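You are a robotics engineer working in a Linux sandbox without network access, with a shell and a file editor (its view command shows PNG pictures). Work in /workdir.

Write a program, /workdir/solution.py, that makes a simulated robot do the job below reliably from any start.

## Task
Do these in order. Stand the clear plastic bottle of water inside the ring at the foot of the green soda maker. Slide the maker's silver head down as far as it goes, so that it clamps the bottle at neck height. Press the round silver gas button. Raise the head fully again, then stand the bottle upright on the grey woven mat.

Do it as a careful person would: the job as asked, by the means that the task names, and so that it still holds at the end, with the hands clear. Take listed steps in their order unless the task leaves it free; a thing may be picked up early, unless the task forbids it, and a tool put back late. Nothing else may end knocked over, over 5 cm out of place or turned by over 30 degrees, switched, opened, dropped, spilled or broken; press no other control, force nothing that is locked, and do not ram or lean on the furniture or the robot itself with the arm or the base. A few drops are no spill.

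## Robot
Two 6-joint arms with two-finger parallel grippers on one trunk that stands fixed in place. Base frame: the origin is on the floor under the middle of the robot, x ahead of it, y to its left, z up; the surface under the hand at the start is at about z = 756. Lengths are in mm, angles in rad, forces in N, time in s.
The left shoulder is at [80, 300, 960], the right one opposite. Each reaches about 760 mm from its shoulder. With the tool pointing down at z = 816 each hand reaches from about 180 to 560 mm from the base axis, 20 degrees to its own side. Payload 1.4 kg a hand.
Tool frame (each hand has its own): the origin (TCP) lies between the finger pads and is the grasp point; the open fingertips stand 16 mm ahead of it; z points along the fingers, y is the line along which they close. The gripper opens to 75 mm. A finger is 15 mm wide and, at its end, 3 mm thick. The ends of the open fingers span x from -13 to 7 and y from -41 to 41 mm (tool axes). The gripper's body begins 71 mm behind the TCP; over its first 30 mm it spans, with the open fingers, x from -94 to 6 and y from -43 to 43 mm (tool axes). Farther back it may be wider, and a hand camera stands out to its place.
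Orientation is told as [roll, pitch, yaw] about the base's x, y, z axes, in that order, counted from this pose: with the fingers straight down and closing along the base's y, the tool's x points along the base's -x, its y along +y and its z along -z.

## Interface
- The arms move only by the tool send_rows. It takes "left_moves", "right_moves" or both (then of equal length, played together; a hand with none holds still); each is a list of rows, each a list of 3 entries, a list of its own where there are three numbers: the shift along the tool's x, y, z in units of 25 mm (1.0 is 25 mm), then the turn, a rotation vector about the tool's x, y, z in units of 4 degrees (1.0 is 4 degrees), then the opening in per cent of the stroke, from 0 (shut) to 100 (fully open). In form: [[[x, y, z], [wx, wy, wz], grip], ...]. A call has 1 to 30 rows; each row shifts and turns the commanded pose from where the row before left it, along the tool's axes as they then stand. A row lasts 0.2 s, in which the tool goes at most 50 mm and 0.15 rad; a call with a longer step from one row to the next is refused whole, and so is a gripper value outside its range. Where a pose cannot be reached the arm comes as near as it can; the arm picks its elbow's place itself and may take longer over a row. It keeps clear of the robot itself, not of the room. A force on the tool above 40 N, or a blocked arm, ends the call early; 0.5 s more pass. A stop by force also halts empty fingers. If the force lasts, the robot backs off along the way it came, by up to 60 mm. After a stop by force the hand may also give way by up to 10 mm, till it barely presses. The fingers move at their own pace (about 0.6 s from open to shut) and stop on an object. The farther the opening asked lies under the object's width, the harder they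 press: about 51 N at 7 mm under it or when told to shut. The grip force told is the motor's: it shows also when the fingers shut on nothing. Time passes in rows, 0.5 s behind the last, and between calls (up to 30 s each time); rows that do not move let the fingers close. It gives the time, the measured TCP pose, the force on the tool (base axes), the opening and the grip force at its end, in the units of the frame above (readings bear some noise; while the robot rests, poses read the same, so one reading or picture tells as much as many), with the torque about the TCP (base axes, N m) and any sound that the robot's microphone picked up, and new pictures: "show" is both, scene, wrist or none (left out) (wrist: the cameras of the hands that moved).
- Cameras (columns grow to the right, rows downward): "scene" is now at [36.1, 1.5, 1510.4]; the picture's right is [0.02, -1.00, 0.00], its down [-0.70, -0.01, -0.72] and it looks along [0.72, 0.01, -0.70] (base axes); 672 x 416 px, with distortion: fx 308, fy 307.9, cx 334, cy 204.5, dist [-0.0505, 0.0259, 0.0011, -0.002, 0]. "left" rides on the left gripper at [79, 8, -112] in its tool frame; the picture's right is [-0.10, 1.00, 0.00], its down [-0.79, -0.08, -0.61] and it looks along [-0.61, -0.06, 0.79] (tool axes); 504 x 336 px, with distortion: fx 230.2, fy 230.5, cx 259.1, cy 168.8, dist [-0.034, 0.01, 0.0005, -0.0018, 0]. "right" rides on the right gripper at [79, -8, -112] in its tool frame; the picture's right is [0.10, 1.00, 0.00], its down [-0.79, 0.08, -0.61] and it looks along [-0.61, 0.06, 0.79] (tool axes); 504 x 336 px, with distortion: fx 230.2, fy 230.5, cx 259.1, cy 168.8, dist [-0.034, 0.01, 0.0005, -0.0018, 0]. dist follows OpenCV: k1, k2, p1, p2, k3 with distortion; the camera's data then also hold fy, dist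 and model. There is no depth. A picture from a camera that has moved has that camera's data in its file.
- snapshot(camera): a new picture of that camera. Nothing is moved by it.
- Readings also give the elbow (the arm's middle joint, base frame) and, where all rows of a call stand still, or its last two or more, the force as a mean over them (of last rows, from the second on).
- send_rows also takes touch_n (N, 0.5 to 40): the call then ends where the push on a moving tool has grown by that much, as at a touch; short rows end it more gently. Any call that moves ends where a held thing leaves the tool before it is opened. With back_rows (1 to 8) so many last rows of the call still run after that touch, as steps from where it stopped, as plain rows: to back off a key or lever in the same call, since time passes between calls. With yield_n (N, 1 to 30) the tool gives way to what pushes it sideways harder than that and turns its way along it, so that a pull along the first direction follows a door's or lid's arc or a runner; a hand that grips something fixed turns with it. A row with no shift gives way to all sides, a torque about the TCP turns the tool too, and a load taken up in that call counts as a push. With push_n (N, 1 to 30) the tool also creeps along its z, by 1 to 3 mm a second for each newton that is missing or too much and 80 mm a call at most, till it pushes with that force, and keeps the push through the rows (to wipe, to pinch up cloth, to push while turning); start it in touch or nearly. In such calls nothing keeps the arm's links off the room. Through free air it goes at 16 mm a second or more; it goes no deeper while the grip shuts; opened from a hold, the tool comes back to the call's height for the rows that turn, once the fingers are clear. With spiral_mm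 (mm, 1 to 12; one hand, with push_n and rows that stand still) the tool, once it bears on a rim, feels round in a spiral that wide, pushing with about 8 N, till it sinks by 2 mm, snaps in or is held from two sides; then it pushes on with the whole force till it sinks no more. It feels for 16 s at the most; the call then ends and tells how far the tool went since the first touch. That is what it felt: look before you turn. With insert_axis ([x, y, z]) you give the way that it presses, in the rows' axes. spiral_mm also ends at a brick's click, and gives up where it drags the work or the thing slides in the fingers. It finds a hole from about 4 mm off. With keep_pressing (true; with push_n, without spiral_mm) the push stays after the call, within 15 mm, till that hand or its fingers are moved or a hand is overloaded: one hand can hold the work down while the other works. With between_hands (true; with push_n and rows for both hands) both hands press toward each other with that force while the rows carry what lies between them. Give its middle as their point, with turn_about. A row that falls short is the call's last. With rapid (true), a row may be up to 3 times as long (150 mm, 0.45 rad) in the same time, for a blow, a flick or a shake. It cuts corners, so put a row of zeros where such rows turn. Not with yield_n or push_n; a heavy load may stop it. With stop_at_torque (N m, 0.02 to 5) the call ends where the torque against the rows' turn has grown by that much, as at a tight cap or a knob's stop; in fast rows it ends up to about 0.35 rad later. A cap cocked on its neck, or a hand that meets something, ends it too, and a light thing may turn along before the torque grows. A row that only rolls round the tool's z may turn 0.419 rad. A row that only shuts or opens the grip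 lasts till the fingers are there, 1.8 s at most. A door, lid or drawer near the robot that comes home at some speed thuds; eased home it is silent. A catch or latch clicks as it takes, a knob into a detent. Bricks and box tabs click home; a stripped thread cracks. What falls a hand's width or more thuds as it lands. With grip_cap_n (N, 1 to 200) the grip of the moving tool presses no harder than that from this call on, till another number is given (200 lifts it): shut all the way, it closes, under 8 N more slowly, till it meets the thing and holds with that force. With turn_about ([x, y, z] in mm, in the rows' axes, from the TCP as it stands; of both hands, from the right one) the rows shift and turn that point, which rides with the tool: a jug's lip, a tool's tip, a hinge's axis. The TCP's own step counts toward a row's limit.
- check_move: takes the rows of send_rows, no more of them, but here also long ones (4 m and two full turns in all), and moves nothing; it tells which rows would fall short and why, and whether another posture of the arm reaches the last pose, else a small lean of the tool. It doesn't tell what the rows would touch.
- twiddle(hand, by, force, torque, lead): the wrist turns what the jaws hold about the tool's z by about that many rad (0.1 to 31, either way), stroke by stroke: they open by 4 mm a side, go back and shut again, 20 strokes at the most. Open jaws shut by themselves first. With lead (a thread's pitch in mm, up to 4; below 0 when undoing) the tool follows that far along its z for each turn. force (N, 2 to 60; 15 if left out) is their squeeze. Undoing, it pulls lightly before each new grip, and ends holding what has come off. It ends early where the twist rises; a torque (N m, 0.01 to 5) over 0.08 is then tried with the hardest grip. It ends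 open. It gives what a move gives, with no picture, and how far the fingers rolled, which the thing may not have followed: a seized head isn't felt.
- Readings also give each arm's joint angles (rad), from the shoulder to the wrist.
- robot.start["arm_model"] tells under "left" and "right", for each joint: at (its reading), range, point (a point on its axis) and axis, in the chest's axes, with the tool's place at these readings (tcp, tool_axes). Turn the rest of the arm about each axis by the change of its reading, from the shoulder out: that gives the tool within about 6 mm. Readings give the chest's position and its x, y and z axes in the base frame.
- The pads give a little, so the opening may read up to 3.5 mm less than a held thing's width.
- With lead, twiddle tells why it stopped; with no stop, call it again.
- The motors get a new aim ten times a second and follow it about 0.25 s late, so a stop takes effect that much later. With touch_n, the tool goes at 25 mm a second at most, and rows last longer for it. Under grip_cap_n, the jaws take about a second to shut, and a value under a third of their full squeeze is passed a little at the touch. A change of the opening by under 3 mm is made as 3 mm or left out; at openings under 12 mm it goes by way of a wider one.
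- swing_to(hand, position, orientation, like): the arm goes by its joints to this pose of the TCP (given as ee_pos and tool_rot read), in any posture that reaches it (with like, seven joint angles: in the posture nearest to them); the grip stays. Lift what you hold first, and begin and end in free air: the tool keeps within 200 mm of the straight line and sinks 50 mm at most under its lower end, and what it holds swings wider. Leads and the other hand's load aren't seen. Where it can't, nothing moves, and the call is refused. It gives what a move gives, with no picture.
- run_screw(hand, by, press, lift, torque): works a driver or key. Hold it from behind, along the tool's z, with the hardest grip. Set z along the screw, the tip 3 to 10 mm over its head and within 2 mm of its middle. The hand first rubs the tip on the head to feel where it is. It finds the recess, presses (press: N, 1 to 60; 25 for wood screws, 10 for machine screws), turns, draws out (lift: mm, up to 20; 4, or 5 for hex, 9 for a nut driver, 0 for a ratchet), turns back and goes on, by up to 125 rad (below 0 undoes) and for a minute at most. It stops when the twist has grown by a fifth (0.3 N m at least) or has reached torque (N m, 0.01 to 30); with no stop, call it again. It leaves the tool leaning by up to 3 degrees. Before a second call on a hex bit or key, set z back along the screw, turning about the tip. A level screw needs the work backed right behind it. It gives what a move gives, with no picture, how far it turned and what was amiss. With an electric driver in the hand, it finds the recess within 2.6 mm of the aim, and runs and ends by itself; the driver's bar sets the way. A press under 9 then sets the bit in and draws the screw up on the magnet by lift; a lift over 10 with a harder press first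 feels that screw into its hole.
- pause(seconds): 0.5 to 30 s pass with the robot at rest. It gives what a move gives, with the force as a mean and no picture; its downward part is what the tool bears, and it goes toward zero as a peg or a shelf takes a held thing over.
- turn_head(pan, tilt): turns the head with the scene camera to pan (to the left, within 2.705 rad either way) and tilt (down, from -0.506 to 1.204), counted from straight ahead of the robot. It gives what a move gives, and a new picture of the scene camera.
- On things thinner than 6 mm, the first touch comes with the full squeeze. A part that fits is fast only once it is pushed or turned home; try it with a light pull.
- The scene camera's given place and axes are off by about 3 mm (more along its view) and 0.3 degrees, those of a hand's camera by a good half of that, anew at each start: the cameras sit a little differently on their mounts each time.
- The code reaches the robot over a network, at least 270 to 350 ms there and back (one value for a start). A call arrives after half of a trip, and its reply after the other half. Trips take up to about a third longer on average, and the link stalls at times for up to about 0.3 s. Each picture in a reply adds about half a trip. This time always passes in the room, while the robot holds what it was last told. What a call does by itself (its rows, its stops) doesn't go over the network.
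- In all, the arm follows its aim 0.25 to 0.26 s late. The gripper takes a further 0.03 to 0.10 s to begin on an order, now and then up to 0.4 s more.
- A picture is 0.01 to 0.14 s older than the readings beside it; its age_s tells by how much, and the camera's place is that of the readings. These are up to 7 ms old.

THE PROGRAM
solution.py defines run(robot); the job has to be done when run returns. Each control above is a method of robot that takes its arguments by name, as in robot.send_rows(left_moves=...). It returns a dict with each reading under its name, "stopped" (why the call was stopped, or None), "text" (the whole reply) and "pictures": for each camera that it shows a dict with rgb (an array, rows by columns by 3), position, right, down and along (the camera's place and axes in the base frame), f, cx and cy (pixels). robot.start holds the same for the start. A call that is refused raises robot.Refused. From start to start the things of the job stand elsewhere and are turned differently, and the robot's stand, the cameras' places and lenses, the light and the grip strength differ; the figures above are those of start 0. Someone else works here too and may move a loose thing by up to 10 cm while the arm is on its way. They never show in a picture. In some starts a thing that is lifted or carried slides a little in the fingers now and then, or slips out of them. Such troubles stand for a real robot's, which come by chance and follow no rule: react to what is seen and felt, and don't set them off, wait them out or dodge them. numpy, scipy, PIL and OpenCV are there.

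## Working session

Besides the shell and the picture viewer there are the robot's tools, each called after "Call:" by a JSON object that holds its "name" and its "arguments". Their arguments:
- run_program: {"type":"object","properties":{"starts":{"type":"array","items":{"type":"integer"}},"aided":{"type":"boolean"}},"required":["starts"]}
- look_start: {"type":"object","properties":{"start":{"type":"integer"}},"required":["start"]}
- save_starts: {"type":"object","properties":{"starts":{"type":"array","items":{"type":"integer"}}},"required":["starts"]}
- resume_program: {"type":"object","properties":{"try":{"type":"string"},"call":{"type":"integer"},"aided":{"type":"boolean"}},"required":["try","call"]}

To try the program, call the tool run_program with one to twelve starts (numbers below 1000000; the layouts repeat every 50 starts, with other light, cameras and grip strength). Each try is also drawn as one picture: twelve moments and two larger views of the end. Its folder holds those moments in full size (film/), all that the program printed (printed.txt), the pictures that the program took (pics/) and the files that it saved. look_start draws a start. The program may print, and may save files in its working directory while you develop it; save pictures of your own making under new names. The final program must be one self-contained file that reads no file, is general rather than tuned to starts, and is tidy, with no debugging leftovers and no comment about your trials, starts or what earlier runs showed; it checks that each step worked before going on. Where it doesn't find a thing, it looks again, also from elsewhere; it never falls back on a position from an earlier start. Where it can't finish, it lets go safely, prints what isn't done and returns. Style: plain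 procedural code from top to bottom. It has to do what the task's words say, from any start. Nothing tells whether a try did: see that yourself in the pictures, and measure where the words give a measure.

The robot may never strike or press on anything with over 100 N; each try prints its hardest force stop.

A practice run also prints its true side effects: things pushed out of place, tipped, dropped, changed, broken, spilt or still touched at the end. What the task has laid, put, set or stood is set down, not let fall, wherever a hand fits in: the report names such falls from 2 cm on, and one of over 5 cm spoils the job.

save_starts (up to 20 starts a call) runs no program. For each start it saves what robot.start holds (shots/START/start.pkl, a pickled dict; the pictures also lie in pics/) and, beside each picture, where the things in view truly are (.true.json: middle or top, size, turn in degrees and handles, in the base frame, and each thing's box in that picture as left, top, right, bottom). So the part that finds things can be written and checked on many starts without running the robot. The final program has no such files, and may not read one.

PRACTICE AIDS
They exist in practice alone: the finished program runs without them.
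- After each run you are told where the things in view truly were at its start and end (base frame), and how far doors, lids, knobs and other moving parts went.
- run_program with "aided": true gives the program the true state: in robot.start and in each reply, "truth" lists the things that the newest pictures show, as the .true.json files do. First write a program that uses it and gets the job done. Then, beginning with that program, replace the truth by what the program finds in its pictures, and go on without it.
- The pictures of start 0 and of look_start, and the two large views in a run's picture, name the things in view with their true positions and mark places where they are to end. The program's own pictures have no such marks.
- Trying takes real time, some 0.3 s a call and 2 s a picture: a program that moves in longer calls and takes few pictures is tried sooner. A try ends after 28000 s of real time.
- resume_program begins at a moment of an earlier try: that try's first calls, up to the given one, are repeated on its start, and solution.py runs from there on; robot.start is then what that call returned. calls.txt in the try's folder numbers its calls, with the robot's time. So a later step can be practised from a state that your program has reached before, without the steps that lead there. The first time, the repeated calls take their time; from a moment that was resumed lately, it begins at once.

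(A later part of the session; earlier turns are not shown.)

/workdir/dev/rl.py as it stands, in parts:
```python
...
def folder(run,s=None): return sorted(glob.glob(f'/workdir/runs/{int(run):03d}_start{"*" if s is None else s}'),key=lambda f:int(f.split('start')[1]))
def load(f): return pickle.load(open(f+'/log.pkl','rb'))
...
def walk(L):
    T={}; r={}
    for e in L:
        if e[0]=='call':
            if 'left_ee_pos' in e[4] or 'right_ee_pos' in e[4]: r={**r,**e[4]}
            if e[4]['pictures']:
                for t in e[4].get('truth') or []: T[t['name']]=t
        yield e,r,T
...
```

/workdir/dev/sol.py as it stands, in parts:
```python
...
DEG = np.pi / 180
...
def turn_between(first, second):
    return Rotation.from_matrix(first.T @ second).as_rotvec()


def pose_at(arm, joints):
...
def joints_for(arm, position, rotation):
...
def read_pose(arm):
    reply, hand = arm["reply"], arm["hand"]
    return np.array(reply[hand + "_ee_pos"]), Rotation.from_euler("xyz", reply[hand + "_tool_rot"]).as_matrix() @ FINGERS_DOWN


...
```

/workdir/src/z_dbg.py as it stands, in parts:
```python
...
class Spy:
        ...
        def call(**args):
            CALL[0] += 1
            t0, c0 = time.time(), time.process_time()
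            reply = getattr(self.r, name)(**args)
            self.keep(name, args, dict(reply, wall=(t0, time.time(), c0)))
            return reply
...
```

```bash
cd /workdir; python dev/rl.py 21 56 | cut -c1-260; python dev/rl.py 21 82 | cut -c1-260
```

```text
0 0s step name=find the soda maker and the bottle
9 18s step name=stand the bottle in the ring
10 18s maker maker=[506.7 -74.3]/0.3/0 score=0.45 drop=-6.27 |TRUE [512.0, -70.0, 777.0] 0.0 0.8
10 18s bottle foot=[ 421.  -282.9  756.5] score=0.58 |TRUE b-s [ -94. -208.] tilt 0 z 757.0
10 18s plan R [ 326. -575. 1302.] cost=1.40 rest=[]
13 25s sight R [ 397. -178. 1131.] sh [-18.  -9.  10.] tn [ 1.7 -1.7  1. ] score=0.42 bscore=0
15 28s sight R [ 415. -165. 1119.] sh [-18.  -8.  11.] tn [ 1.1 -1.4  0.3] score=0.46 bscore=0
16 28s bottle foot=[ 420.9 -282.7  756.5] score=0.55 |TRUE b-s [ -94. -208.] tilt 0 z 757.0
19 34s bottle foot=[ 421.  -282.9  756.5] score=0.58 |TRUE b-s [ -94. -208.] tilt 0 z 757.0
21 37s sight R [ 375. -334.  958.] sh [-11.  -7.   4.] tn [-0.1 -2.2  1.7] score=0.33 bscore=0.31
22 37s bottle foot=[ 421.  -282.9  756.5] score=0.58 |TRUE b-s [ -94. -208.] tilt 0 z 757.0
24 40s sight R [ 399. -303.  967.] sh [-14. -11.   2.] tn [ 0.2 -3.1  1.8] score=0.29 bscore=0.31
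27 45s taken R [ 418. -284.  967.] |TRUE b-s [ -94. -208.] tilt 0 z 757.0
30 48s hold R [ 419. -285.  988.] slid=[-1.8 -3.  -3. ] turned=[-0.3 -1.9  0. ] score=0.35 |TRUE b-s [ -93. -208.] tilt 0 z 776.0
31 48s maker maker=[506.6 -74.3]/0.3/0 score=0.46 drop=-5.88 |TRUE [512.0, -70.0, 777.0] 0.0 0.8
34 55s sight R [ 419. -207. 1016.] sh [-23.  -8.   9.] tn [-0.  -1.7  0.9] score=0.37 bscore=0
35 55s hold R [ 419. -207. 1016.] slid=[ 1.7 -0.9  4. ] turned=[-0.3 -0.   0. ] score=0.42 |TRUE b-s [ -82. -128.] tilt 4 z 794.0
37 58s ring R [ 429. -210. 1009.] maker=[507.3 -74.2]/0.2/0 score=0.41 seen=[ 446.9 -197.3  792.1] axis=ax[-3.1 -3.5] held=([ 435.8 -195.8  792.1] ax[-1.6 -3.1]) bscore=0.52 |TRUE b-s [ -71. -129.] tilt 5 z 786.0
39 61s sight R [ 459. -140. 1010.] sh [-20. -10.   8.] tn [ 0.2 -2.2  0.8] score=0.34 bscore=0
40 61s hold R [ 459. -140. 1010.] slid=[-4.4  1.5 -4. ] turned=[-1.6  1.   0. ] score=0.18 |TRUE b-s [-43. -60.] tilt 5 z 788.0
42 64s ring R [ 458. -138. 1008.] maker=[507.2 -74. ]/0.2/0 score=0.36 seen=[ 471.7 -125.6  790.8] axis=ax[-2.4 -4. ] held=([ 475.8 -125.6  790.8] ax[-1.5 -3.1]) bscore=0.59 |TRUE b-s [-45. -59.] tilt 4 z 786.0
44 67s ring R [ 491.  -86. 1011.] maker=[507.2 -74.2]/0.2/0 score=0.36 seen=[505.8 -74.2 793.7] axis=ax[-3.5 -3. ] held=([505.7 -73.6 793.7] ax[-1.7 -3. ]) bscore=0.52 |TRUE b-s [-11.  -6.] tilt 4 z 789.0
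47 72s ring R [492. -85. 996.] maker=[507.3 -74.2]/0.2/0 score=0.36 seen=[511.3 -74.2 776.5] axis=ax[-3.7 -3. ] held=([508.7 -70.7 783. ] ax[-2.3 -3.6]) bscore=0.47 |TRUE b-s [-10.  -5.] tilt 4 z 776.0
52 80s maker maker=[506.5 -74.2]/0.3/0 score=0.45 drop=-8.26 |TRUE [512.0, -70.0, 777.0] 0.0 0.7
52 80s seated R [ 437. -179.  993.] foot=[514.1 -71.4 776.5] axis=ax[-0.2  0.3] score=0.47 maker=[506.5 -74.2]/0.3/0 |TRUE b-s [0. 5.] tilt 0 z 777.0
52 80s trouble text=the bottle doesn't stand within the ring
56 90s step name=stand the bottle in the ring
57 90s maker maker=[506.7 -74.4]/0.3/0 score=0.46 drop=-7.41 |TRUE [512.0, -70.0, 777.0] 0.0 0.7
57 90s bottle foot=[513.7 -70.8 776.5] score=0.46 |TRUE b-s [0. 5.] tilt 0 z 777.0
57 90s plan R [ 306. -586. 1311.] cost=1.20 rest=[]
60 96s sight R [ 417. -164. 1130.] sh [-19.  -5.  11.] tn [ 1.2 -1.4  0. ] score=0.47 bscore=0
61 96s bottle foot=[513.6 -70.7 776.5] score=0.47 |TRUE b-s [0. 5.] tilt 0 z 777.0
64 102s bottle foot=[513.6 -70.7 776.5] score=0.47 |TRUE b-s [0. 5.] tilt 0 z 777.0
66 104s sight R [ 454. -172.  980.] sh [-21.  -8.   4.] tn [ 0.7 -2.4  0.8] score=0.37 bscore=0
67 104s bottle foot=[513.6 -70.7 776.5] score=0.46 |TRUE b-s [0. 5.] tilt 0 z 777.0
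69 108s sight R [508. -97. 989.] sh [-13. -12.   3.] tn [ 1.3 -3.6  4.4] score=0.21 bscore=0.25
71 110s sight R [ 499. -100.  981.] sh [-14. -19.  -2.] tn [ 1.3 -4.1  4. ] score=0.21 bscore=0.24
73 113s sight R [501. -91. 987.] sh [-14. -18.  -0.] tn [ 0.6 -4.6  5.5] score=0.21 bscore=0.23
76 117s taken R [508. -71. 987.] |TRUE b-s [-2.  6.] tilt 1 z 778.0
82 124s hold R [ 504.  -80. 1001.] slid=[ 1.6 -2.1  1.4] turned=[ 0.3 -1.   0. ] score=0.35 |TRUE b-s [-13.   6.] tilt 3 z 786.0
84 126s ring R [ 500.  -85. 1009.] maker=[505.5 -74.9]/1.0/0 score=0.38 seen=[492.5 -63.7 792.9] axis=ax[-2.5 -2.7] held=([504.9 -74.3 792.9] ax[-0.9 -2.2]) bscore=0.54 |TRUE b-s [-14.   2.] tilt 3 z 795.0
89 132s ring R [ 510.  -94. 1015.] maker=[515.3 -78.9]/1.6/0 score=0.33 seen=[517.  -74.2 798.5] axis=ax[-2.6 -2.3] held=([508.1 -71.9 798.5] ax[-2.4 -2.6]) bscore=0.58 |TRUE b-s [-2. -7.] tilt 4 z 801.0
94 138s ring R [ 511.  -97. 1010.] maker=[516.4 -79.8]/1.9/0 score=0.39 seen=[514.7 -77.6 793.3] axis=ax[-2. -2.] held=([514.2 -77.9 793.3] ax[-1.4 -2.2]) bscore=0.59 |TRUE b-s [ -3. -10.] tilt 3 z 797.0
97 141s ring R [ 512.  -99. 1009.] maker=[517. -81.]/2.5/0 score=0.39 seen=[514.9 -79.9 792.6] axis=ax[-1.9 -1.9] held=([514.9 -79.6 792.6] ax[-1.3 -2.2]) bscore=0.58 |TRUE b-s [ -2. -12.] tilt 3 z 796.0
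100 146s ring R [ 513. -101.  988.] maker=[513.1 -80.2]/1.8/0 score=0.37 seen=[515.4 -86.9 776.5] axis=ax[-2.  -1.6] held=([514.4 -84.2 774.9] ax[-0.7 -1.8]) bscore=0.60 |TRUE b-s [  1. -18.] tilt 3 z 776.0
105 153s ring R [ 506.  -95. 1001.] maker=[512.9 -79.3]/1.8/0 score=0.38 seen=[497.4 -81.7 784.5] axis=ax[ 1.1 -0.9] held=([503.9 -78.1 784.5] ax[ 0.2 -1.6]) bscore=0.51 |TRUE b-s [-10. -12.] tilt 3 z 786.0
110 158s ring R [ 514.  -90. 1007.] maker=[517.1 -77. ]/1.1/0 score=0.35 seen=[512.6 -74.7 790.2] axis=ax[-0.8 -1.2] held=([508.  -75.6 790.2] ax[-0.6 -2. ]) bscore=0.55 |TRUE b-s [-2. -5.] tilt 3 z 793.0
113 162s ring R [ 514.  -89. 1007.] maker=[518.3 -75.6]/0.7/0 score=0.37 seen=[513.  -73.2 790.5] axis=ax[-0.7 -1.6] held=([513.  -73.7 790.5] ax[-0.7 -2. ]) bscore=0.56 |TRUE b-s [-1. -4.] tilt 3 z 793.0
116 165s ring R [ 515.  -89. 1008.] maker=[517.4 -75.1]/0.6/0 score=0.37 seen=[514.4 -73.2 791.2] axis=ax[-1.  -1.3] held=([514.4 -73.  791.2] ax[-0.7 -2. ]) bscore=0.55 |TRUE b-s [ 0. -4.] tilt 3 z 794.0
119 170s ring R [510. -85. 988.] maker=[511.6 -72.9]/-0.0/0 score=0.35 seen=[499.3 -67.6 776.5] axis=ax[-2.4 -2.5] held=([507.6 -69.2 774.8] ax[-0.3 -2. ]) bscore=0.48 |TRUE b-s [-5. -1.] tilt 3 z 776.0
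124 177s ring R [ 515.  -88. 1002.] maker=[515.5 -73.3]/0.1/0 score=0.37 seen=[510.2 -70.8 784.9] axis=ax[ 0.1 -1.9] held=([510.8 -73.6 784.9] ax[ 0.2 -1.8]) bscore=0.52 |TRUE b-s [-2. -3.] tilt 4 z 786.0
126 179s ring R [ 520.  -91. 1009.] maker=[518.  -73.3]/0.2/0 score=0.36 seen=[516.3 -71.6 792.3] axis=ax[-0.5 -2.1] held=([517.4 -72.  792.3] ax[-0.5 -2.1]) bscore=0.57 |TRUE b-s [ 4. -5.] tilt 4 z 794.0
131 184s ring R [ 524.  -91. 1012.] maker=[521.3 -73. ]/0.2/0 score=0.36 seen=[525.3 -70.3 795.2] axis=ax[-1.6 -2.4] held=([524.6 -70.  795.2] ax[-1.6 -2.5]) bscore=0.59 |TRUE b-s [10. -4.] tilt 4 z 798.0
136 190s ring R [ 528.  -91. 1013.] maker=[523.9 -73. ]/0.1/0 score=0.36 seen=[532.  -70.6 796.4] axis=ax[-2.4 -2.4] held=([530.9 -70.8 796.4] ax[-2.1 -2.5]) bscore=0.59 |TRUE b-s [14. -5.] tilt 4 z 800.0
139 195s ring R [519. -88. 991.] maker=[512.6 -66.1]/-2.3/0 score=0.30 seen=[527.6 -71.9 776.5] axis=ax[-3.1 -1.6] held=([525.  -71.4 778.4] ax[-2.6 -1.5]) bscore=0.59 |TRUE b-s [ 10. -10.] tilt 3 z 780.0
144 203s maker maker=[505.8 -65.5]/-2.5/0 score=0.44 drop=-7.83 |TRUE [510.0, -61.0, 777.0] -3.0 0.1
144 203s seated R [ 469. -187.  990.] foot=[514.4 -71.4 776.5] axis=ax[-0.2  0.5] score=0.51 maker=[505.8 -65.5]/-2.5/0 |TRUE b-s [ 3. -4.] tilt 0 z 777.0
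144 203s trouble text=the bottle doesn't stand within the ring
148 213s step name=stand the bottle in the ring
149 213s maker maker=[505.3 -65.5]/-2.4/0 score=0.45 drop=-7.76 |TRUE [510.0, -61.0, 777.0] -3.0 0.1
149 213s bottle foot=[514.3 -70.5 776.5] score=0.50 |TRUE b-s [ 3. -4.] tilt 0 z 777.0
149 213s plan R [ 312. -593. 1302.] cost=2.00 rest=[]
152 220s sight R [ 409. -138. 1133.] sh [-15.  -3.   9.] tn [ 2.2 -2.3 -0.2] score=0.44 bscore=0
153 220s bottle foot=[514.3 -70.4 776.5] score=0.51 |TRUE b-s [ 3. -4.] tilt 0 z 777.0
156 225s bottle foot=[514.4 -70.4 776.5] score=0.51 |TRUE b-s [ 3. -4.] tilt 0 z 777.0
158 228s sight R [ 449. -171.  981.] sh [-19.  -8.   3.] tn [ 0.8 -2.5  1.1] score=0.38 bscore=0
159 228s bottle foot=[514.3 -70.4 776.5] score=0.51 |TRUE b-s [ 3. -4.] tilt 0 z 777.0
161 232s sight R [ 508. -101.  986.] sh [-12. -17.   2.] tn [-0.3 -4.   2.8] score=0.21 bscore=0.24
163 234s sight R [501. -86. 989.] sh [-12. -11.   6.] tn [-0.1 -4.5  3.4] score=0.23 bscore=0.26
166 238s taken R [513. -71. 989.] |TRUE b-s [ 3. -3.] tilt 0 z 777.0
169 241s hold R [ 508.  -80. 1006.] slid=[2.8 0.5 2.6] turned=[-0.1 -0.7  0. ] score=0.36 |TRUE b-s [-4. -4.] tilt 3 z 790.0
172 245s ring R [ 500.  -76. 1007.] maker=[506.1 -65.5]/-2.6/0 score=0.37 seen=[501.7 -64.  790.8] axis=ax[-1.4 -1.9] held=([505.9 -66.6 790.8] ax[-1.2 -1.8]) bscore=0.50 |TRUE b-s [-12.  -1.] tilt 3 z 791.0
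176 250s ring R [ 505.  -78. 1007.] maker=[508.6 -65.6]/-2.6/0 score=0.38 seen=[505.  -63.5 791.2] axis=ax[-1.4 -2.3] held=([506.3 -65.2 791.2] ax[-1.2 -2.1]) bscore=0.55 |TRUE b-s [-8. -2.] tilt 3 z 791.0
179 253s ring R [ 508.  -80. 1007.] maker=[508.7 -65.6]/-2.6/0 score=0.37 seen=[507.6 -65.5 791.2] axis=ax[-1.2 -2.2] held=([508.6 -65.6 791.2] ax[-1.1 -2. ]) bscore=0.55 |TRUE b-s [-4. -3.] tilt 3 z 791.0
182 257s ring R [508. -79. 991.] maker=[508.9 -65.6]/-2.5/0 score=0.38 seen=[510.3 -65.9 776.5] axis=ax[-1.5 -2.2] held=([507.5 -65.  778.7] ax[-1.3 -1.9]) bscore=0.48 |TRUE b-s [-4. -4.] tilt 3 z 776.0
187 265s maker maker=[505.4 -65.6]/-2.5/0 score=0.46 drop=-7.75 |TRUE [510.0, -62.0, 777.0] -3.0 0.2
187 265s seated R [ 449. -172.  988.] foot=[508.7 -65.9 776.5] axis=ax[-0.6  0.3] score=0.47 maker=[505.4 -65.6]/-2.5/0 |TRUE b-s [-4.  2.] tilt 0 z 777.0
187 265s step name=slide the head down
188 265s maker maker=[505.  -65.7]/-2.5/0 score=0.46 drop=-7.68 |TRUE [510.0, -62.0, 777.0] -3.0 0.2
188 265s plan R [ 449. -172.  988.] cost=0.00 rest=[np.float64(58.0), np.float64(12.0)]
193 279s push R [ 515.  -65. 1113.] force=12 gone=2.70 clicked=False stop=None hp=[]
194 282s push R [ 512.  -69. 1078.] force=15 gone=38.30 clicked=False stop=None hp=[]
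195 286s push R [ 512.  -67. 1058.] force=15 gone=58.40 clicked=True stop=None hp=[]
198 290s maker maker=[501.9 -65.9]/-2.3/45 score=0.45 drop=44.57 |TRUE [510.0, -62.0, 777.0] -3.0 58.0
198 290s trouble text=the head is not all the way down
202 299s step name=slide the head down
203 299s maker maker=[502.3 -65.8]/-2.4/47 score=0.46 drop=46.70 |TRUE [510.0, -62.0, 777.0] -3.0 58.0
203 299s plan L [ 328.  575. 1303.] cost=0.00 rest=[np.float64(-62.0), np.float64(12.0)]
206 306s sight L [ 427.   14. 1123.] sh [ 11. -18.  -1.] tn [-0.1  4.   2.6] score=0.40 bscore=0
208 309s sight L [ 414.   28. 1119.] sh [ 11. -22.  -1.] tn [-1.2  4.8  2.4] score=0.42 bscore=0
213 321s push L [ 510.  -66. 1069.] force=12 gone=0.62 clicked=False stop=None hp=[]
216 326s maker maker=[502.3 -65.8]/-2.3/46 score=0.46 drop=46.39 |TRUE [510.0, -62.0, 777.0] -3.0 58.0
216 326s trouble text=the head is not all the way down
220 334s step name=slide the head down
221 334s maker maker=[502.4 -65.8]/-2.4/47 score=0.45 drop=46.58 |TRUE [510.0, -62.0, 777.0] -3.0 58.0
221 334s plan L [ 340.  553. 1302.] cost=0.00 rest=[np.float64(-62.0), np.float64(12.0)]
224 341s sight L [ 414.   27. 1125.] sh [ 13. -26.  -1.] tn [-0.4  4.2  3.6] score=0.43 bscore=0
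228 352s push L [ 511.  -65. 1068.] force=12 gone=1.53 clicked=False stop=None hp=[]
231 356s maker maker=[502.1 -65.9]/-2.3/46 score=0.46 drop=46.51 |TRUE [510.0, -62.0, 777.0] -3.0 58.0
231 356s trouble text=the head is not all the way down
235 365s step name=slide the head down
236 365s maker maker=[502.1 -66. ]/-2.2/45 score=0.46 drop=45.31 |TRUE [510.0, -62.0, 777.0] -3.0 58.0
236 365s plan R [ 315. -586. 1309.] cost=0.00 rest=[np.float64(58.0), np.float64(12.0)]
239 372s sight R [ 434. -140. 1137.] sh [12.  3. 21.] tn [ 1.3 -1.4  4.2] score=0.35 bscore=0
241 375s sight R [ 416. -151. 1121.] sh [20.  7. 21.] tn [ 0.7 -2.8  4.6] score=0.38 bscore=0
245 384s push R [ 512.  -64. 1071.] force=12 gone=-0.03 clicked=False stop=None hp=[]
246 388s push R [ 512.  -65. 1071.] force=15 gone=-0.13 clicked=False stop=None hp=[]
247 391s push R [ 514.  -64. 1071.] force=18 gone=-0.03 clicked=False stop=None hp=[]
248 395s push R [ 512.  -65. 1071.] force=21 gone=-0.13 clicked=False stop=None hp=[]
249 398s push R [ 514.  -65. 1070.] force=24 gone=0.27 clicked=False stop=None hp=[]
250 402s push R [ 513.  -64. 1071.] force=27 gone=-0.03 clicked=False stop=None hp=[]
251 405s push R [ 517.  -64. 1073.] force=30 gone=-1.93 clicked=False stop=stopped in row 10 (right hand): the arm was blocked (hand on something outside); the comma hp=[]
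252 408s push R [ 510.  -65. 1070.] force=33 gone=0.37 clicked=False stop=stopped in row 10 (right hand): the arm was blocked (hand on something outside); the comma hp=[]
253 411s push R [ 507.  -68. 1069.] force=36 gone=2.07 clicked=False stop=stopped in row 10 (right hand): the arm was blocked (hand on something outside); the comma hp=[]
256 415s maker maker=[502.1 -65.5]/-2.4/45 score=0.47 drop=44.67 |TRUE [510.0, -62.0, 777.0] -3.0 58.0
256 415s trouble text=the head is not all the way down
0 0s step name=find the soda maker and the bottle
9 18s step name=stand the bottle in the ring
10 18s maker maker=[505.1 -69.3]/-1.1/0 score=0.49 drop=-6.31 |TRUE [512.0, -70.0, 777.0] 0.0 0.8
10 18s bottle foot=[ 355.  -177.   756.5] score=0.52 |TRUE b-s [-155. -107.] tilt 0 z 757.0
10 18s plan L [ 329.  576. 1303.] cost=2.40 rest=[]
13 26s sight L [ 408.   35. 1116.] sh [-4. 11. -9.] tn [ 1.4  1.8 -2.7] score=0.49 bscore=0
14 26s bottle foot=[ 354.9 -177.   756.5] score=0.53 |TRUE b-s [-155. -107.] tilt 0 z 757.0
17 33s bottle foot=None score=0.19 |TRUE b-s [-155. -107.] tilt 0 z 757.0
17 33s trouble text=the bottle is not in sight
21 43s step name=stand the bottle in the ring
22 43s maker maker=[503.8 -69.1]/-1.2/0 score=0.50 drop=-6.10 |TRUE [512.0, -70.0, 777.0] 0.0 0.8
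22 43s bottle foot=[ 354.9 -177.   756.5] score=0.53 |TRUE b-s [-155. -107.] tilt 0 z 757.0
22 43s plan L [ 322.  584. 1297.] cost=2.83 rest=[]
25 51s sight L [ 413.   24. 1122.] sh [ -3.  10. -11.] tn [ 0.8  1.4 -2.7] score=0.49 bscore=0
26 51s bottle foot=[ 354.9 -177.   756.5] score=0.53 |TRUE b-s [-155. -107.] tilt 0 z 757.0
29 58s bottle foot=None score=0.19 |TRUE b-s [-155. -107.] tilt 0 z 757.0
29 58s trouble text=the bottle is not in sight
33 68s step name=stand the bottle in the ring
34 68s maker maker=[503.8 -69. ]/-1.2/0 score=0.50 drop=-5.80 |TRUE [512.0, -70.0, 777.0] 0.0 0.8
34 68s bottle foot=[ 354.8 -177.   756.5] score=0.53 |TRUE b-s [-155. -107.] tilt 0 z 757.0
34 68s plan L [ 323.  585. 1288.] cost=2.83 rest=[]
37 76s sight L [ 416.   25. 1125.] sh [ -2.  10. -11.] tn [-0.5  1.4 -2.4] score=0.49 bscore=0
38 76s bottle foot=[ 354.9 -177.   756.5] score=0.53 |TRUE b-s [-155. -107.] tilt 0 z 757.0
41 82s bottle foot=None score=0.20 |TRUE b-s [-155. -107.] tilt 0 z 757.0
41 82s trouble text=the bottle is not in sight
45 93s step name=stand the bottle in the ring
46 93s maker maker=[503.8 -69.1]/-1.1/0 score=0.50 drop=-6.28 |TRUE [512.0, -70.0, 777.0] 0.0 0.8
46 93s bottle foot=[ 354.9 -177.   756.5] score=0.52 |TRUE b-s [-155. -107.] tilt 0 z 757.0
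46 93s plan L [ 326.  585. 1293.] cost=2.82 rest=[]
49 100s sight L [ 409.   24. 1126.] sh [ -2.   7. -11.] tn [ 0.9  1.3 -2.2] score=0.50 bscore=0
50 100s bottle foot=[ 354.9 -177.   756.5] score=0.53 |TRUE b-s [-155. -107.] tilt 0 z 757.0
53 107s bottle foot=None score=0.15 |TRUE b-s [-155. -107.] tilt 0 z 757.0
53 107s trouble text=the bottle is not in sight
```

```bash
cd /workdir/dev; cat > z1.py <<'E'
import rl,sol,numpy as np,sys
from sol import DEG
np.set_printoptions(precision=3,suppress=True,linewidth=220)
rows=[]
for run in (19,20,21):
  for f in rl.folder(run):
    L=rl.load(f); prev={}
    for e,r,T in rl.walk(L):
        if e[0]=='call': call=e
        if e[0]=='note' and e[2]=='play':
            a=dict(e[3],reply=r); p,R=sol.read_pose(a); cp,cR=sol.pose_at(a,a['sent']); j=sol.joints_for(a,p,R)
            n=len(call[3].get(a['hand']+'_moves',[]))
            rows.append((f[-11:],e[1],a['hand'][0],np.linalg.norm(cp-p),np.linalg.norm(sol.turn_between(R,cR))/DEG,a['sent']-j,a['load'],r['stopped'],n,a['sent']))
print('stops')
for x in rows:
    if x[7] and 'something' not in x[7]: print(*x[:3],f'{x[3]:.0f}mm {x[4]:.0f}deg',x[5],x[6],x[8],x[7][:70],x[9])
print('largest lags under load, no stop')
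for x in sorted([x for x in rows if not x[7] and x[6]>0 and x[8]<30],key=lambda x:-x[3])[:25]: print(*x[:3],f'{x[3]:.0f}mm {x[4]:.0f}deg',x[5],x[6],x[8])
E
python z1.py
```

```text
stops
021_start51 158 r 58mm 12deg [ 0.004 -0.034 -0.024 -0.14  -0.001 -0.009] 6.2 4 stopped in row 4 (right hand): the arm was blocked; the commanded pose [ 0.738  0.722  1.667 -1.153  0.703  0.071]
021_start58 133 r 45mm 9deg [-0.007 -0.031 -0.029 -0.079 -0.061  0.005] 6.2 7 stopped in row 7 (right hand): the held thing left the tool; the comma [ 0.285  0.461  2.056 -1.29   0.84   0.2  ]
021_start61 155 l 81mm 13deg [ 0.003 -0.072 -0.029 -0.142 -0.003 -0.022] 6.2 7 stopped in row 7 (left hand): the arm was blocked; the commanded pose  [-0.488  0.774  1.408 -1.022 -0.85  -0.135]
largest lags under load, no stop
021_start56 123 r 97mm 17deg [-0.008 -0.066 -0.068 -0.175 -0.027  0.02 ] 6.2 2
021_start56 80 r 94mm 17deg [-0.013 -0.067 -0.057 -0.18  -0.039  0.023] 6.2 2
021_start56 122 r 94mm 16deg [-0.007 -0.064 -0.064 -0.17  -0.035  0.024] 6.2 2
021_start56 104 r 91mm 17deg [-0.    -0.06  -0.065 -0.178 -0.021  0.023] 6.2 2
021_start56 79 r 91mm 16deg [-0.013 -0.066 -0.054 -0.176 -0.031  0.021] 6.2 2
021_start56 121 r 89mm 16deg [-0.006 -0.062 -0.061 -0.161 -0.043  0.029] 6.2 2
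021_start56 103 r 89mm 16deg [-0.002 -0.058 -0.062 -0.18  -0.014  0.023] 6.2 2
021_start56 102 r 82mm 15deg [-0.002 -0.056 -0.057 -0.16  -0.004  0.019] 6.2 2
021_start56 78 r 81mm 14deg [-0.011 -0.062 -0.043 -0.158 -0.023  0.02 ] 6.2 2
021_start56 107 r 79mm 15deg [-0.    -0.039 -0.059 -0.172 -0.036  0.021] 6.2 2
021_start56 125 r 78mm 15deg [-0.008 -0.039 -0.061 -0.164 -0.03   0.02 ] 6.2 2
021_start56 108 r 78mm 15deg [-0.    -0.038 -0.057 -0.172 -0.039  0.02 ] 6.2 2
021_start56 120 r 77mm 13deg [-0.005 -0.057 -0.055 -0.132 -0.026  0.029] 6.2 7
021_start56 109 r 77mm 15deg [-0.002 -0.038 -0.055 -0.172 -0.041  0.02 ] 6.2 2
021_start56 83 r 77mm 14deg [-0.011 -0.06  -0.031 -0.17  -0.025  0.018] 6.2 2
021_start56 106 r 77mm 14deg [ 0.    -0.038 -0.06  -0.164 -0.028  0.02 ] 6.2 2
021_start56 115 r 77mm 15deg [-0.003 -0.031 -0.06  -0.172 -0.044  0.021] 6.2 2
021_start56 111 r 77mm 15deg [-0.001 -0.038 -0.053 -0.173 -0.043  0.019] 6.2 2
021_start56 114 r 76mm 14deg [-0.002 -0.034 -0.061 -0.163 -0.042  0.02 ] 6.2 2
021_start56 127 r 76mm 14deg [-0.009 -0.037 -0.059 -0.159 -0.028  0.02 ] 6.2 2
021_start56 112 r 74mm 14deg [-0.003 -0.037 -0.048 -0.173 -0.044  0.02 ] 6.2 2
021_start59 148 l 73mm 12deg [ 0.003 -0.066 -0.045 -0.097  0.011 -0.005] 6.2 2
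021_start56 128 r 73mm 14deg [-0.01  -0.033 -0.053 -0.166 -0.03   0.015] 6.2 2
021_start59 149 l 72mm 11deg [ 0.002 -0.069 -0.042 -0.085  0.014  0.003] 6.2 2
021_start62 153 l 72mm 12deg [-0.    -0.064 -0.035 -0.113  0.022 -0.001] 6.2 2
```

```bash
cd /workdir; for r in 17 18 19 20 21; do for f in runs/0${r}_start*; do s=${f##*start}; python dev/rl.py $r $s seated 2>/dev/null | sed "s/^/$r $s: /" | cut -c1-220; done; done
```

```text
21 51: 69 97s seated R [ 405. -207.  991.] foot=[ 505.9 -117.7  776.5] axis=ax[-1.   0.2] score=0.51 maker=[ 505.4 -119.4]/-0.2/0 |TRUE b-s [-1.  2.] tilt 0 z 777.0
21 52: 53 79s seated R [ 443. -174.  992.] foot=[505.5 -69.1 776.5] axis=ax[-0.2  0.2] score=0.48 maker=[505.5 -70.8]/0.0/0 |TRUE b-s [-1.  2.] tilt 0 z 777.0
21 54: 53 79s seated R [ 428. -218.  989.] foot=[ 511.6 -113.4  776.5] axis=ax[-0.2  0.1] score=0.53 maker=[ 513.4 -114.7]/0.2/0 |TRUE b-s [-3.  2.] tilt 0 z 777.0
21 55: 60 89s seated R [ 452. -184.  989.] foot=[511.5 -70.6 776.5] axis=ax[0.4 0.3] score=0.48 maker=[514.3 -72.6]/0.0/0 |TRUE b-s [-1.  3.] tilt 0 z 777.0
21 56: 52 80s seated R [ 437. -179.  993.] foot=[514.1 -71.4 776.5] axis=ax[-0.2  0.3] score=0.47 maker=[506.5 -74.2]/0.3/0 |TRUE b-s [0. 5.] tilt 0 z 777.0
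21 56: 144 203s seated R [ 469. -187.  990.] foot=[514.4 -71.4 776.5] axis=ax[-0.2  0.5] score=0.51 maker=[505.8 -65.5]/-2.5/0 |TRUE b-s [ 3. -4.] tilt 0 z 777.0
21 56: 187 265s seated R [ 449. -172.  988.] foot=[508.7 -65.9 776.5] axis=ax[-0.6  0.3] score=0.47 maker=[505.4 -65.6]/-2.5/0 |TRUE b-s [-4.  2.] tilt 0 z 777.0
21 57: 57 81s seated R [ 442. -176.  990.] foot=[513.2 -64.  776.5] axis=ax[ 0.6 -0.3] score=0.48 maker=[515.1 -65.7]/0.5/0 |TRUE b-s [0. 1.] tilt 0 z 777.0
21 58: 58 85s seated R [ 446. -136.  998.] foot=[519.5 -13.4 776.5] axis=ax[-0.1 -0.4] score=0.49 maker=[514.1 -17.6]/0.3/1 |TRUE b-s [3. 4.] tilt 0 z 777.0
21 59: 68 98s seated R [ 513. -178.  987.] foot=[573.6 -68.  776.5] axis=ax[ 0.6 -0. ] score=0.51 maker=[573.6 -69.2]/0.9/0 |TRUE b-s [0. 0.] tilt 0 z 777.0
21 60: 51 80s seated R [ 452. -126.  992.] foot=[510.2 -17.2 776.5] axis=ax[-0.9 -0.1] score=0.46 maker=[508.5 -17. ]/0.4/2 |TRUE b-s [ 0. -1.] tilt 0 z 777.0
21 61: 74 106s seated R [ 487. -219.  994.] foot=[ 560.9 -120.7  776.5] axis=ax[0.5 0.4] score=0.51 maker=[ 561.6 -116.6]/-1.5/0 |TRUE b-s [-1. -3.] tilt 0 z 777.0
21 62: 67 96s seated R [ 509. -182.  995.] foot=[563.5 -67.9 776.5] axis=ax[ 0.7 -0.1] score=0.56 maker=[563.8 -68.2]/0.5/0 |TRUE b-s [1. 0.] tilt 0 z 777.0
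```

```bash
cd /workdir/dev; cat > z2.py <<'E'
import rl,sol,numpy as np,sys,glob
from sol import DEG
np.set_printoptions(precision=2,suppress=True,linewidth=220)
rows=[]
for f in sorted(glob.glob('/workdir/runs/0*_start*')):
    try: L=rl.load(f)
    except Exception: continue
    last={}; pr=None
    try:
      for e,r,T in rl.walk(L):
        if e[0]=='call':
            call=e; before=pr; pr=r
        if e[0]=='note' and e[2]=='play' and before:
            a=dict(e[3],reply=r); p,R=sol.read_pose(a); cp,cR=sol.pose_at(a,a['sent'])
            p0,R0=sol.read_pose(dict(a,reply=before))
            mv=call[3].get(a['hand']+'_moves',[]); n=len(mv)
            way=sum(np.linalg.norm(m[0])*25 for m in mv)
            rows.append((f[-11:],e[1],a['hand'][0],np.linalg.norm(cp-p),np.linalg.norm(cp-p0),np.linalg.norm(p-p0),way,a['load'],n,r['stopped'],r['time_s']-before['time_s']))
    except Exception as x: pass
def sh(x): print(*x[:3],'lag %.0f lag0 %.0f moved %.1f cmd %.0f load %.1f rows %d'%x[3:9],'%.1fs'%x[10],(x[9] or '')[:75])
print('plain stops')
for x in rows:
    if x[9] and 'blocked' in x[9] and 'something' not in x[9]: sh(x)
print('still calls')
for x in sorted([x for x in rows if not x[9] and x[3]>30 and x[5]<8 and x[8]>2],key=lambda x:-x[3])[:40]: sh(x)
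E
python z2.py
```

```text
plain stops
/013_start0 42 l lag 103 lag0 104 moved 1.7 cmd 111 load 6.2 rows 7 3.4s stopped in row 7 (left hand): the arm was blocked; the commanded pose is no
/013_start0 83 l lag 103 lag0 104 moved 1.8 cmd 114 load 6.2 rows 7 3.3s stopped in row 7 (left hand): the arm was blocked; the commanded pose is no
/013_start0 336 l lag 87 lag0 91 moved 17.5 cmd 96 load 6.2 rows 7 3.4s stopped in row 7 (left hand): the arm was blocked; the commanded pose is no
021_start51 158 r lag 58 lag0 39 moved 19.6 cmd 20 load 6.2 rows 4 3.2s stopped in row 4 (right hand): the arm was blocked; the commanded pose is n
021_start61 155 l lag 81 lag0 84 moved 9.7 cmd 94 load 6.2 rows 7 3.5s stopped in row 7 (left hand): the arm was blocked; the commanded pose is no
still calls
021_start56 120 r lag 77 lag0 82 moved 5.7 cmd 85 load 6.2 rows 7 3.2s 
/013_start0 172 r lag 61 lag0 64 moved 6.5 cmd 82 load 6.2 rows 7 3.2s 
/013_start0 163 r lag 61 lag0 61 moved 4.5 cmd 11 load 6.2 rows 3 2.4s 
021_start56 117 r lag 55 lag0 55 moved 2.4 cmd 22 load 6.2 rows 4 2.4s 
/014_start3 49 r lag 53 lag0 58 moved 6.5 cmd 73 load 6.2 rows 7 3.1s 
021_start62 51 r lag 52 lag0 57 moved 7.4 cmd 72 load 6.2 rows 7 3.0s 
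/013_start0 136 r lag 47 lag0 41 moved 7.6 cmd 24 load 6.2 rows 6 3.0s 
021_start61 59 r lag 43 lag0 42 moved 3.9 cmd 21 load 6.2 rows 4 2.5s 
021_start62 90 r lag 43 lag0 46 moved 4.5 cmd 154 load 0.0 rows 9 2.6s 
/013_start0 169 r lag 41 lag0 39 moved 4.9 cmd 23 load 6.2 rows 6 3.0s 
/013_start0 185 r lag 39 lag0 37 moved 2.0 cmd 23 load 6.2 rows 6 3.1s 
021_start62 122 l lag 39 lag0 38 moved 1.4 cmd 270 load 0.0 rows 16 4.2s 
021_start62 120 l lag 39 lag0 39 moved 0.3 cmd 204 load 0.0 rows 14 3.8s 
021_start62 119 l lag 39 lag0 39 moved 0.9 cmd 195 load 0.0 rows 12 3.2s 
021_start62 121 l lag 38 lag0 39 moved 0.7 cmd 237 load 0.0 rows 14 3.6s 
021_start51 120 l lag 37 lag0 37 moved 1.3 cmd 202 load 0.0 rows 14 3.8s 
021_start58 107 l lag 37 lag0 38 moved 2.2 cmd 171 load 0.0 rows 12 3.2s 
021_start51 121 l lag 37 lag0 37 moved 0.4 cmd 202 load 0.0 rows 14 3.6s 
021_start51 119 l lag 37 lag0 38 moved 2.8 cmd 193 load 0.0 rows 12 3.2s 
/013_start0 221 r lag 37 lag0 38 moved 3.7 cmd 114 load -2.5 rows 10 2.9s 
021_start58 109 l lag 37 lag0 37 moved 0.4 cmd 208 load 0.0 rows 14 3.6s 
021_start58 110 l lag 37 lag0 37 moved 1.4 cmd 208 load 0.0 rows 14 3.7s 
021_start58 108 l lag 37 lag0 37 moved 0.7 cmd 179 load 0.0 rows 14 3.7s 
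/014_start3 67 r lag 36 lag0 37 moved 1.3 cmd 207 load 0.0 rows 11 3.2s 
021_start54 103 l lag 36 lag0 35 moved 1.5 cmd 235 load 0.0 rows 14 3.8s 
021_start54 102 l lag 35 lag0 35 moved 0.5 cmd 203 load 0.0 rows 14 3.8s 
/013_start0 222 r lag 35 lag0 35 moved 0.6 cmd 145 load -2.5 rows 12 3.3s 
021_start54 101 l lag 35 lag0 36 moved 1.3 cmd 194 load 0.0 rows 12 3.3s 
021_start54 104 l lag 35 lag0 36 moved 1.6 cmd 235 load 0.0 rows 15 3.8s 
020_start59 56 l lag 35 lag0 34 moved 1.2 cmd 263 load 0.0 rows 16 4.0s 
/013_start0 223 r lag 35 lag0 35 moved 2.2 cmd 204 load -2.5 rows 14 3.7s 
020_start59 57 l lag 35 lag0 35 moved 0.3 cmd 295 load 0.0 rows 18 4.5s 
020_start59 58 l lag 35 lag0 35 moved 0.7 cmd 295 load 0.0 rows 19 4.6s 
021_start59 119 l lag 34 lag0 34 moved 0.9 cmd 265 load 0.0 rows 16 4.2s 
/014_start3 85 r lag 34 lag0 38 moved 5.7 cmd 164 load 0.0 rows 11 3.0s 
020_start62 53 l lag 34 lag0 34 moved 0.6 cmd 198 load 0.0 rows 14 3.6s 
020_start59 53 l lag 34 lag0 36 moved 1.6 cmd 190 load 0.0 rows 12 3.2s 
020_start62 54 l lag 34 lag0 34 moved 0.3 cmd 229 load 0.0 rows 14 3.6s 
020_start62 56 l lag 34 lag0 34 moved 0.9 cmd 293 load 0.0 rows 18 4.4s 
021_start59 117 l lag 34 lag0 34 moved 0.6 cmd 200 load 0.0 rows 14 3.7s 
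```

```bash
cd /workdir/dev; cat > z3.py <<'E'
import rl,sol,numpy as np,sys,glob
from sol import DEG
np.set_printoptions(precision=3,suppress=True,linewidth=220)
rows=[]
for f in sorted(glob.glob('/workdir/runs/0*_start*')):
    try: L=rl.load(f)
    except Exception: continue
    pr=None; sent={}
    try:
      for e,r,T in rl.walk(L):
        if e[0]=='call':
            call=e; before=pr; pr=r
        if e[0]=='note' and e[2]=='play' and before:
            a=dict(e[3],reply=r); p,R=sol.read_pose(a); cp,cR=sol.pose_at(a,a['sent'])
            p0,R0=sol.read_pose(dict(a,reply=before)); j=sol.joints_for(a,p,R); j0=sol.joints_for(a,p0,R0)
            mv=call[3].get(a['hand']+'_moves',[]); n=len(mv)
            s0=sent.get(a['hand'],a['sent']); sent[a['hand']]=a['sent']
            if n<30 and a['load']>0: rows.append((f[-11:],e[1],a['hand'][0],n,a['sent']-j,a['sent']-s0,j-j0,np.linalg.norm(cp-p),r['stopped'],r[a['hand']+'_ft_force']))
    except Exception as x: pass
for x in sorted([x for x in rows if x[3]>2],key=lambda x:-abs(x[4]).max())[:32]: print(*x[:7],'%.0f'%x[7],x[9],(x[8] or '')[:45])
E
python z3.py; grep -n "^ *158\b" -A3 ../runs/021_start51/calls.txt | cut -c1-400; python - <<'E'
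import rl
L=rl.load(rl.folder(21,51)[0])
for e in L:
    if e[0]=='call' and e[1] in (155,158,159): print(e[1],e[3],e[4]['text'],'\n')
E
```

```text
/013_start0 336 l 7 [-0.002 -0.061 -0.024 -0.177 -0.002 -0.01 ] [-0.003 -0.121  0.063 -0.225  0.012 -0.008] [-0.003 -0.049  0.087 -0.051  0.008  0.001] 87 [0.1, -0.4, -0.1] stopped in row 7 (left hand): the arm was blo
021_start56 85 r 3 [-0.019 -0.029 -0.06  -0.147 -0.04   0.011] [-0.036  0.043 -0.055  0.024  0.036  0.004] [-0.028  0.012 -0.027  0.001  0.051  0.011] 71 [-2.9, 0.4, -9.2] 
021_start56 117 r 4 [-0.003 -0.018 -0.037 -0.145 -0.044  0.015] [ 0.005  0.036  0.038 -0.055 -0.002 -0.001] [ 0.005  0.023  0.014 -0.082 -0.002  0.006] 55 [-6.2, -3.0, -3.5] 
021_start51 50 r 4 [ 0.004 -0.018 -0.015 -0.144 -0.005 -0.004] [ 0.001  0.05   0.038 -0.07  -0.002 -0.   ] [ 0.001  0.05   0.012 -0.068 -0.     0.001] 44 [1.1, 0.0, -2.5] 
021_start62 165 l 4 [ 0.004 -0.021 -0.016 -0.142  0.007 -0.001] [ 0.     0.066  0.012 -0.058  0.    -0.   ] [ 0.002  0.039  0.011 -0.045  0.002 -0.004] 46 [0.9, -0.2, -2.9] 
021_start61 155 l 7 [ 0.003 -0.072 -0.029 -0.142 -0.003 -0.022] [ 0.022 -0.103 -0.001 -0.162 -0.005 -0.056] [ 0.016 -0.018  0.032 -0.021 -0.003 -0.03 ] 81 [-3.0, 0.5, -1.4] stopped in row 7 (left hand): the arm was blo
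/013_start0 337 l 7 [-0.001 -0.056 -0.03  -0.141 -0.    -0.001] [-0.005 -0.001  0.001  0.001  0.015  0.002] [-0.005 -0.007  0.006 -0.035  0.013 -0.007] 77 [3.8, -3.3, -6.8] 
021_start51 158 r 4 [ 0.004 -0.034 -0.024 -0.14  -0.001 -0.009] [-0.     0.031  0.029 -0.053  0.     0.   ] [-0.001  0.034  0.014 -0.03  -0.002  0.006] 58 [0.4, -0.2, 0.2] stopped in row 4 (right hand): the arm was bl
021_start56 77 r 7 [-0.008 -0.057 -0.028 -0.139 -0.007  0.018] [-0.025 -0.106  0.013 -0.157  0.018  0.037] [-0.017 -0.034  0.026 -0.014  0.009  0.028] 68 [3.0, 1.8, -10.9] 
/013_start0 339 l 7 [ 0.004 -0.055 -0.023 -0.139 -0.002  0.004] [ 0.021 -0.115  0.2   -0.069 -0.018 -0.003] [ 0.017 -0.114  0.196 -0.066 -0.018 -0.001] 71 [5.2, -3.0, -9.1] 
/014_start0 59 r 4 [ 0.002 -0.02  -0.021 -0.137 -0.006  0.004] [ 0.     0.041  0.039 -0.073 -0.    -0.   ] [-0.     0.04   0.013 -0.056  0.    -0.001] 45 [0.5, -1.8, -3.7] 
021_start57 147 l 4 [-0.001 -0.016 -0.015 -0.136  0.011  0.003] [ 0.     0.071  0.015 -0.068 -0.    -0.   ] [ 0.001  0.047  0.013 -0.056  0.001 -0.   ] 38 [-0.1, -0.3, -2.1] 
/013_start0 158 r 6 [-0.004 -0.023 -0.03  -0.136 -0.002  0.001] [-0.001  0.07   0.029 -0.098  0.001  0.   ] [-0.     0.061  0.011 -0.099  0.001  0.001] 54 [0.3, 0.1, -1.3] 
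021_start51 62 r 4 [-0.004 -0.02  -0.021 -0.135 -0.003 -0.003] [-0.002  0.051  0.038 -0.072  0.001  0.   ] [-0.002  0.046  0.02  -0.069  0.002  0.002] 45 [0.9, 1.3, -1.6] 
021_start56 167 r 7 [-0.005 -0.046 -0.018 -0.133 -0.003  0.014] [-0.023 -0.102  0.015 -0.165  0.015  0.043] [-0.017 -0.049  0.031 -0.027  0.005  0.038] 57 [4.1, 0.7, -10.3] 
021_start54 127 r 7 [-0.007 -0.041 -0.023 -0.133  0.002  0.007] [-0.022 -0.103  0.013 -0.157  0.014  0.043] [-0.015 -0.055  0.035 -0.025  0.012  0.032] 55 [5.4, 1.7, -9.7] 
021_start54 138 r 4 [ 0.001 -0.026 -0.021 -0.133 -0.012  0.003] [ 0.     0.036  0.027 -0.057 -0.    -0.   ] [ 0.002  0.034  0.    -0.031  0.    -0.001] 50 [0.4, -0.8, -3.5] 
021_start56 120 r 7 [-0.005 -0.057 -0.055 -0.132 -0.026  0.029] [-0.01  -0.102 -0.074 -0.029  0.007  0.003] [-0.007 -0.032 -0.018  0.087  0.02  -0.03 ] 77 [-3.4, -0.4, -9.1] 
021_start51 148 r 6 [-0.005 -0.047 -0.017 -0.131 -0.004  0.006] [-0.101 -0.091  0.138 -0.047  0.095  0.026] [-0.102 -0.089  0.137 -0.051  0.097  0.029] 50 [4.4, 1.5, -7.4] 
021_start60 137 l 4 [ 0.005 -0.016 -0.021 -0.131 -0.002  0.002] [-0.     0.072  0.019 -0.084  0.    -0.   ] [ 0.001  0.043  0.022 -0.056  0.001 -0.   ] 41 [0.4, -0.9, -4.2] 
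/013_start0 341 l 7 [ 0.004 -0.053 -0.029 -0.131 -0.006  0.004] [ 0.023 -0.117  0.18  -0.052 -0.022 -0.008] [ 0.022 -0.121  0.186 -0.053 -0.019 -0.003] 67 [4.0, -3.3, -7.7] 
021_start60 44 r 4 [ 0.003 -0.017 -0.019 -0.131 -0.016 -0.001] [ 0.005  0.04   0.022 -0.048 -0.002 -0.001] [ 0.002  0.034  0.012 -0.038 -0.01  -0.005] 40 [-0.4, -0.9, -2.1] 
021_start55 53 r 4 [-0.004 -0.017 -0.02  -0.131 -0.001  0.005] [-0.007  0.039  0.029 -0.054  0.011  0.   ] [-0.003  0.035  0.021 -0.052  0.001  0.002] 40 [-0.3, 0.9, -3.1] 
021_start51 53 r 7 [ 0.002 -0.042 -0.039 -0.13  -0.005  0.   ] [ 0.001 -0.127 -0.058 -0.019 -0.012 -0.001] [ 0.002 -0.066 -0.016  0.112 -0.005 -0.005] 60 [1.5, -0.6, -10.2] 
/013_start0 121 r 4 [-0.004 -0.027 -0.03  -0.13   0.003  0.009] [-0.048 -0.062  0.031 -0.052  0.042  0.06 ] [-0.041 -0.069  0.026 -0.03   0.035  0.049] 46 [7.3, 1.5, -8.1] 
021_start62 162 l 15 [ 0.005 -0.048 -0.016 -0.129  0.009 -0.005] [ 0.293 -0.327  0.485 -0.11   0.491  0.125] [ 0.283 -0.303  0.471 -0.048  0.509  0.139] 55 [3.8, -0.4, -8.3] 
021_start56 170 r 3 [ 0.001 -0.053 -0.017 -0.128 -0.011  0.004] [ 0.025 -0.022  0.033 -0.011 -0.027 -0.006] [ 0.019 -0.014  0.032 -0.016 -0.018  0.004] 59 [4.5, 1.4, -7.2] 
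/013_start0 42 l 7 [ 0.001 -0.078 -0.038 -0.128 -0.002  0.003] [-0.002 -0.1   -0.039 -0.096  0.002 -0.005] [-0.001 -0.005 -0.016  0.039  0.    -0.001] 103 [-1.5, 0.9, -0.1] stopped in row 7 (left hand): the arm was blo
/014_start3 186 l 4 [-0.004 -0.027 -0.026 -0.128  0.003 -0.006] [-0.     0.066  0.012 -0.065 -0.    -0.   ] [-0.002  0.039  0.017 -0.055  0.011 -0.001] 47 [0.3, 1.2, -3.2] 
021_start51 144 r 7 [-0.004 -0.053 -0.013 -0.128 -0.006  0.006] [-0.023 -0.098  0.011 -0.147  0.008  0.035] [-0.018 -0.043  0.019 -0.021  0.009  0.032] 55 [5.5, 0.8, -9.3] 
021_start56 101 r 7 [ 0.001 -0.052 -0.036 -0.128 -0.007  0.015] [ 0.021 -0.119 -0.034 -0.035 -0.028 -0.003] [ 0.02  -0.055  0.008  0.073 -0.017 -0.012] 65 [2.1, -0.8, -11.5] 
021_start52 140 l 4 [ 0.001 -0.024 -0.015 -0.128  0.007 -0.001] [-0.     0.071  0.015 -0.079 -0.     0.   ] [-0.002  0.052  0.017 -0.068  0.009 -0.002] 41 [0.8, 0.5, -1.7] 
158:158 269.6 s send_rows
159-159 271.0 s send_rows
160-160 272.3 s send_rows
161-161 273.7 s send_rows
155 {'right_moves': [[[0.09321313236699096, 0.02892138064351002, 0.5245179427028629], [-0.2891549865382282, -0.03159612360714046, 0.039474174363715225], 0]], 'show': 'none'} time_s: 266.4
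left_ee_pos: [328.5, 577.6, 1302.0]
left_tool_rot: [2.902, -1.557, -2.098]
left_ft_force: [1.6, 0.0, 1.0]
left_torque: [0.0, 0.05, 0.0]
left_width: 0.0
left_grasp_force: 33.1
left_joint angles: [-0.799, -0.342, 0.0, 1.593, 0.305, 1.576, -0.003]
left_elbow: [12.1, 251.2, 1208.8]
right_ee_pos: [436.3, 189.2, 1006.0]
right_tool_rot: [-2.913, -1.45, -1.925]
right_ft_force: [-7.8, -8.0, -3.3]
right_torque: [0.02, 0.04, -0.06]
right_width: 43.7
right_grasp_force: 51.7
right_joint angles: [0.737, 0.719, 0.0, 1.677, -0.981, 0.867, 0.073]
right_elbow: [204.0, -170.0, 1158.0]
right joints allow a turn about the tool's z of: [1.92, -2.094]
chest position: [0.0, -0.1, 960.0]
chest axes: [[1.0, 0.0, -0.0001], [0.0, 1.0, 0.0], [0.0001, 0.0, 1.0]]
head pan, tilt: [0.084, 0.948] 

158 {'right_moves': [[[0.17097562887154769, 0.05334461965121231, -0.07704188204968862], [-0.0025557418312389646, -0.03604081613565917, -0.03062688934226616], 0], [[0.25676401359776685, 0.05894691403494949, -0.090793334920863], [0.0062873228418460405, 0.0886631989818939, 0.07534451974989989], 0], [[0.159378600426271, 0.024112685972192485, -0.04167486366955657], [0.0011746902147846518, 0.016565364256141666, 0.01407697251462993], 0], [[0.13881873053305513, 0.016730082723544402, -0.03127156210808369], [9.089026567613615e-05, 0.0012817254517062042, 0.0010891890854259096], 0]], 'show': 'none'} time_s: 269.6
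left_ee_pos: [328.6, 577.6, 1301.9]
left_tool_rot: [2.859, -1.557, -2.053]
left_ft_force: [0.3, 0.0, -0.8]
left_torque: [0.0, -0.06, 0.0]
left_width: 0.0
left_grasp_force: 33.0
left_joint angles: [-0.799, -0.342, 0.0, 1.593, 0.305, 1.578, -0.003]
left_elbow: [12.1, 251.2, 1208.8]
right_ee_pos: [436.5, 188.4, 986.4]
right_tool_rot: [-3.049, -1.466, -1.792]
right_ft_force: [0.4, -0.2, 0.2]
right_torque: [-0.04, 0.03, -0.02]
right_width: 43.7
right_grasp_force: 50.5
right_joint angles: [0.735, 0.754, 0.0, 1.691, -1.011, 0.867, 0.079]
right_elbow: [209.2, -165.1, 1152.1]
right joints allow a turn about the tool's z of: [1.92, -2.094]
chest position: [-0.1, -0.1, 960.0]
chest axes: [[1.0, 0.0, 0.0], [0.0, 1.0, 0.0], [0.0, 0.0, 1.0]]
head pan, tilt: [0.084, 0.948]
stops so far: 1
stopped in row 4 (right hand): the arm was blocked; the commanded pose is now the measured one 

159 {'right_moves': [[[0.158341256780494, 0.1248111877092396, -0.061315325113828686], [0.01707877604931664, -0.031247973946592546, -0.07742211425846975], 0], [[0.0770044913239054, 0.053789719666157046, -0.047505553595731206], [0.0006044458164513505, -0.053342116899712876, -0.07611737795051046], 0], [[0.08841656323190587, 0.05430771715208269, -0.04895362756149667], [0.0009743632183412665, -0.04760134375444687, -0.0713716547766055], 0]], 'show': 'none'} time_s: 271.0
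left_ee_pos: [328.6, 577.6, 1301.9]
left_tool_rot: [2.869, -1.557, -2.063]
left_ft_force: [0.0, 0.0, 0.0]
left_torque: [0.01, -0.05, 0.0]
left_width: 0.0
left_grasp_force: 33.3
left_joint angles: [-0.799, -0.342, 0.0, 1.593, 0.305, 1.578, -0.003]
left_elbow: [12.1, 251.2, 1208.8]
right_ee_pos: [432.9, 186.5, 986.0]
right_tool_rot: [-2.934, -1.441, -1.906]
right_ft_force: [2.8, 0.5, 1.4]
right_torque: [-0.22, 0.24, 0.05]
right_width: 43.7
right_grasp_force: 51.6
right_joint angles: [0.737, 0.756, 0.0, 1.719, -1.07, 0.869, 0.08]
right_elbow: [209.2, -165.1, 1152.1]
right joints allow a turn about the tool's z of: [1.92, -2.094]
chest position: [-0.1, -0.1, 960.0]
chest axes: [[1.0, 0.0, 0.0], [0.0, 1.0, 0.0], [0.0, 0.0, 1.0]]
head pan, tilt: [0.084, 0.948]
stops so far: 1 
```

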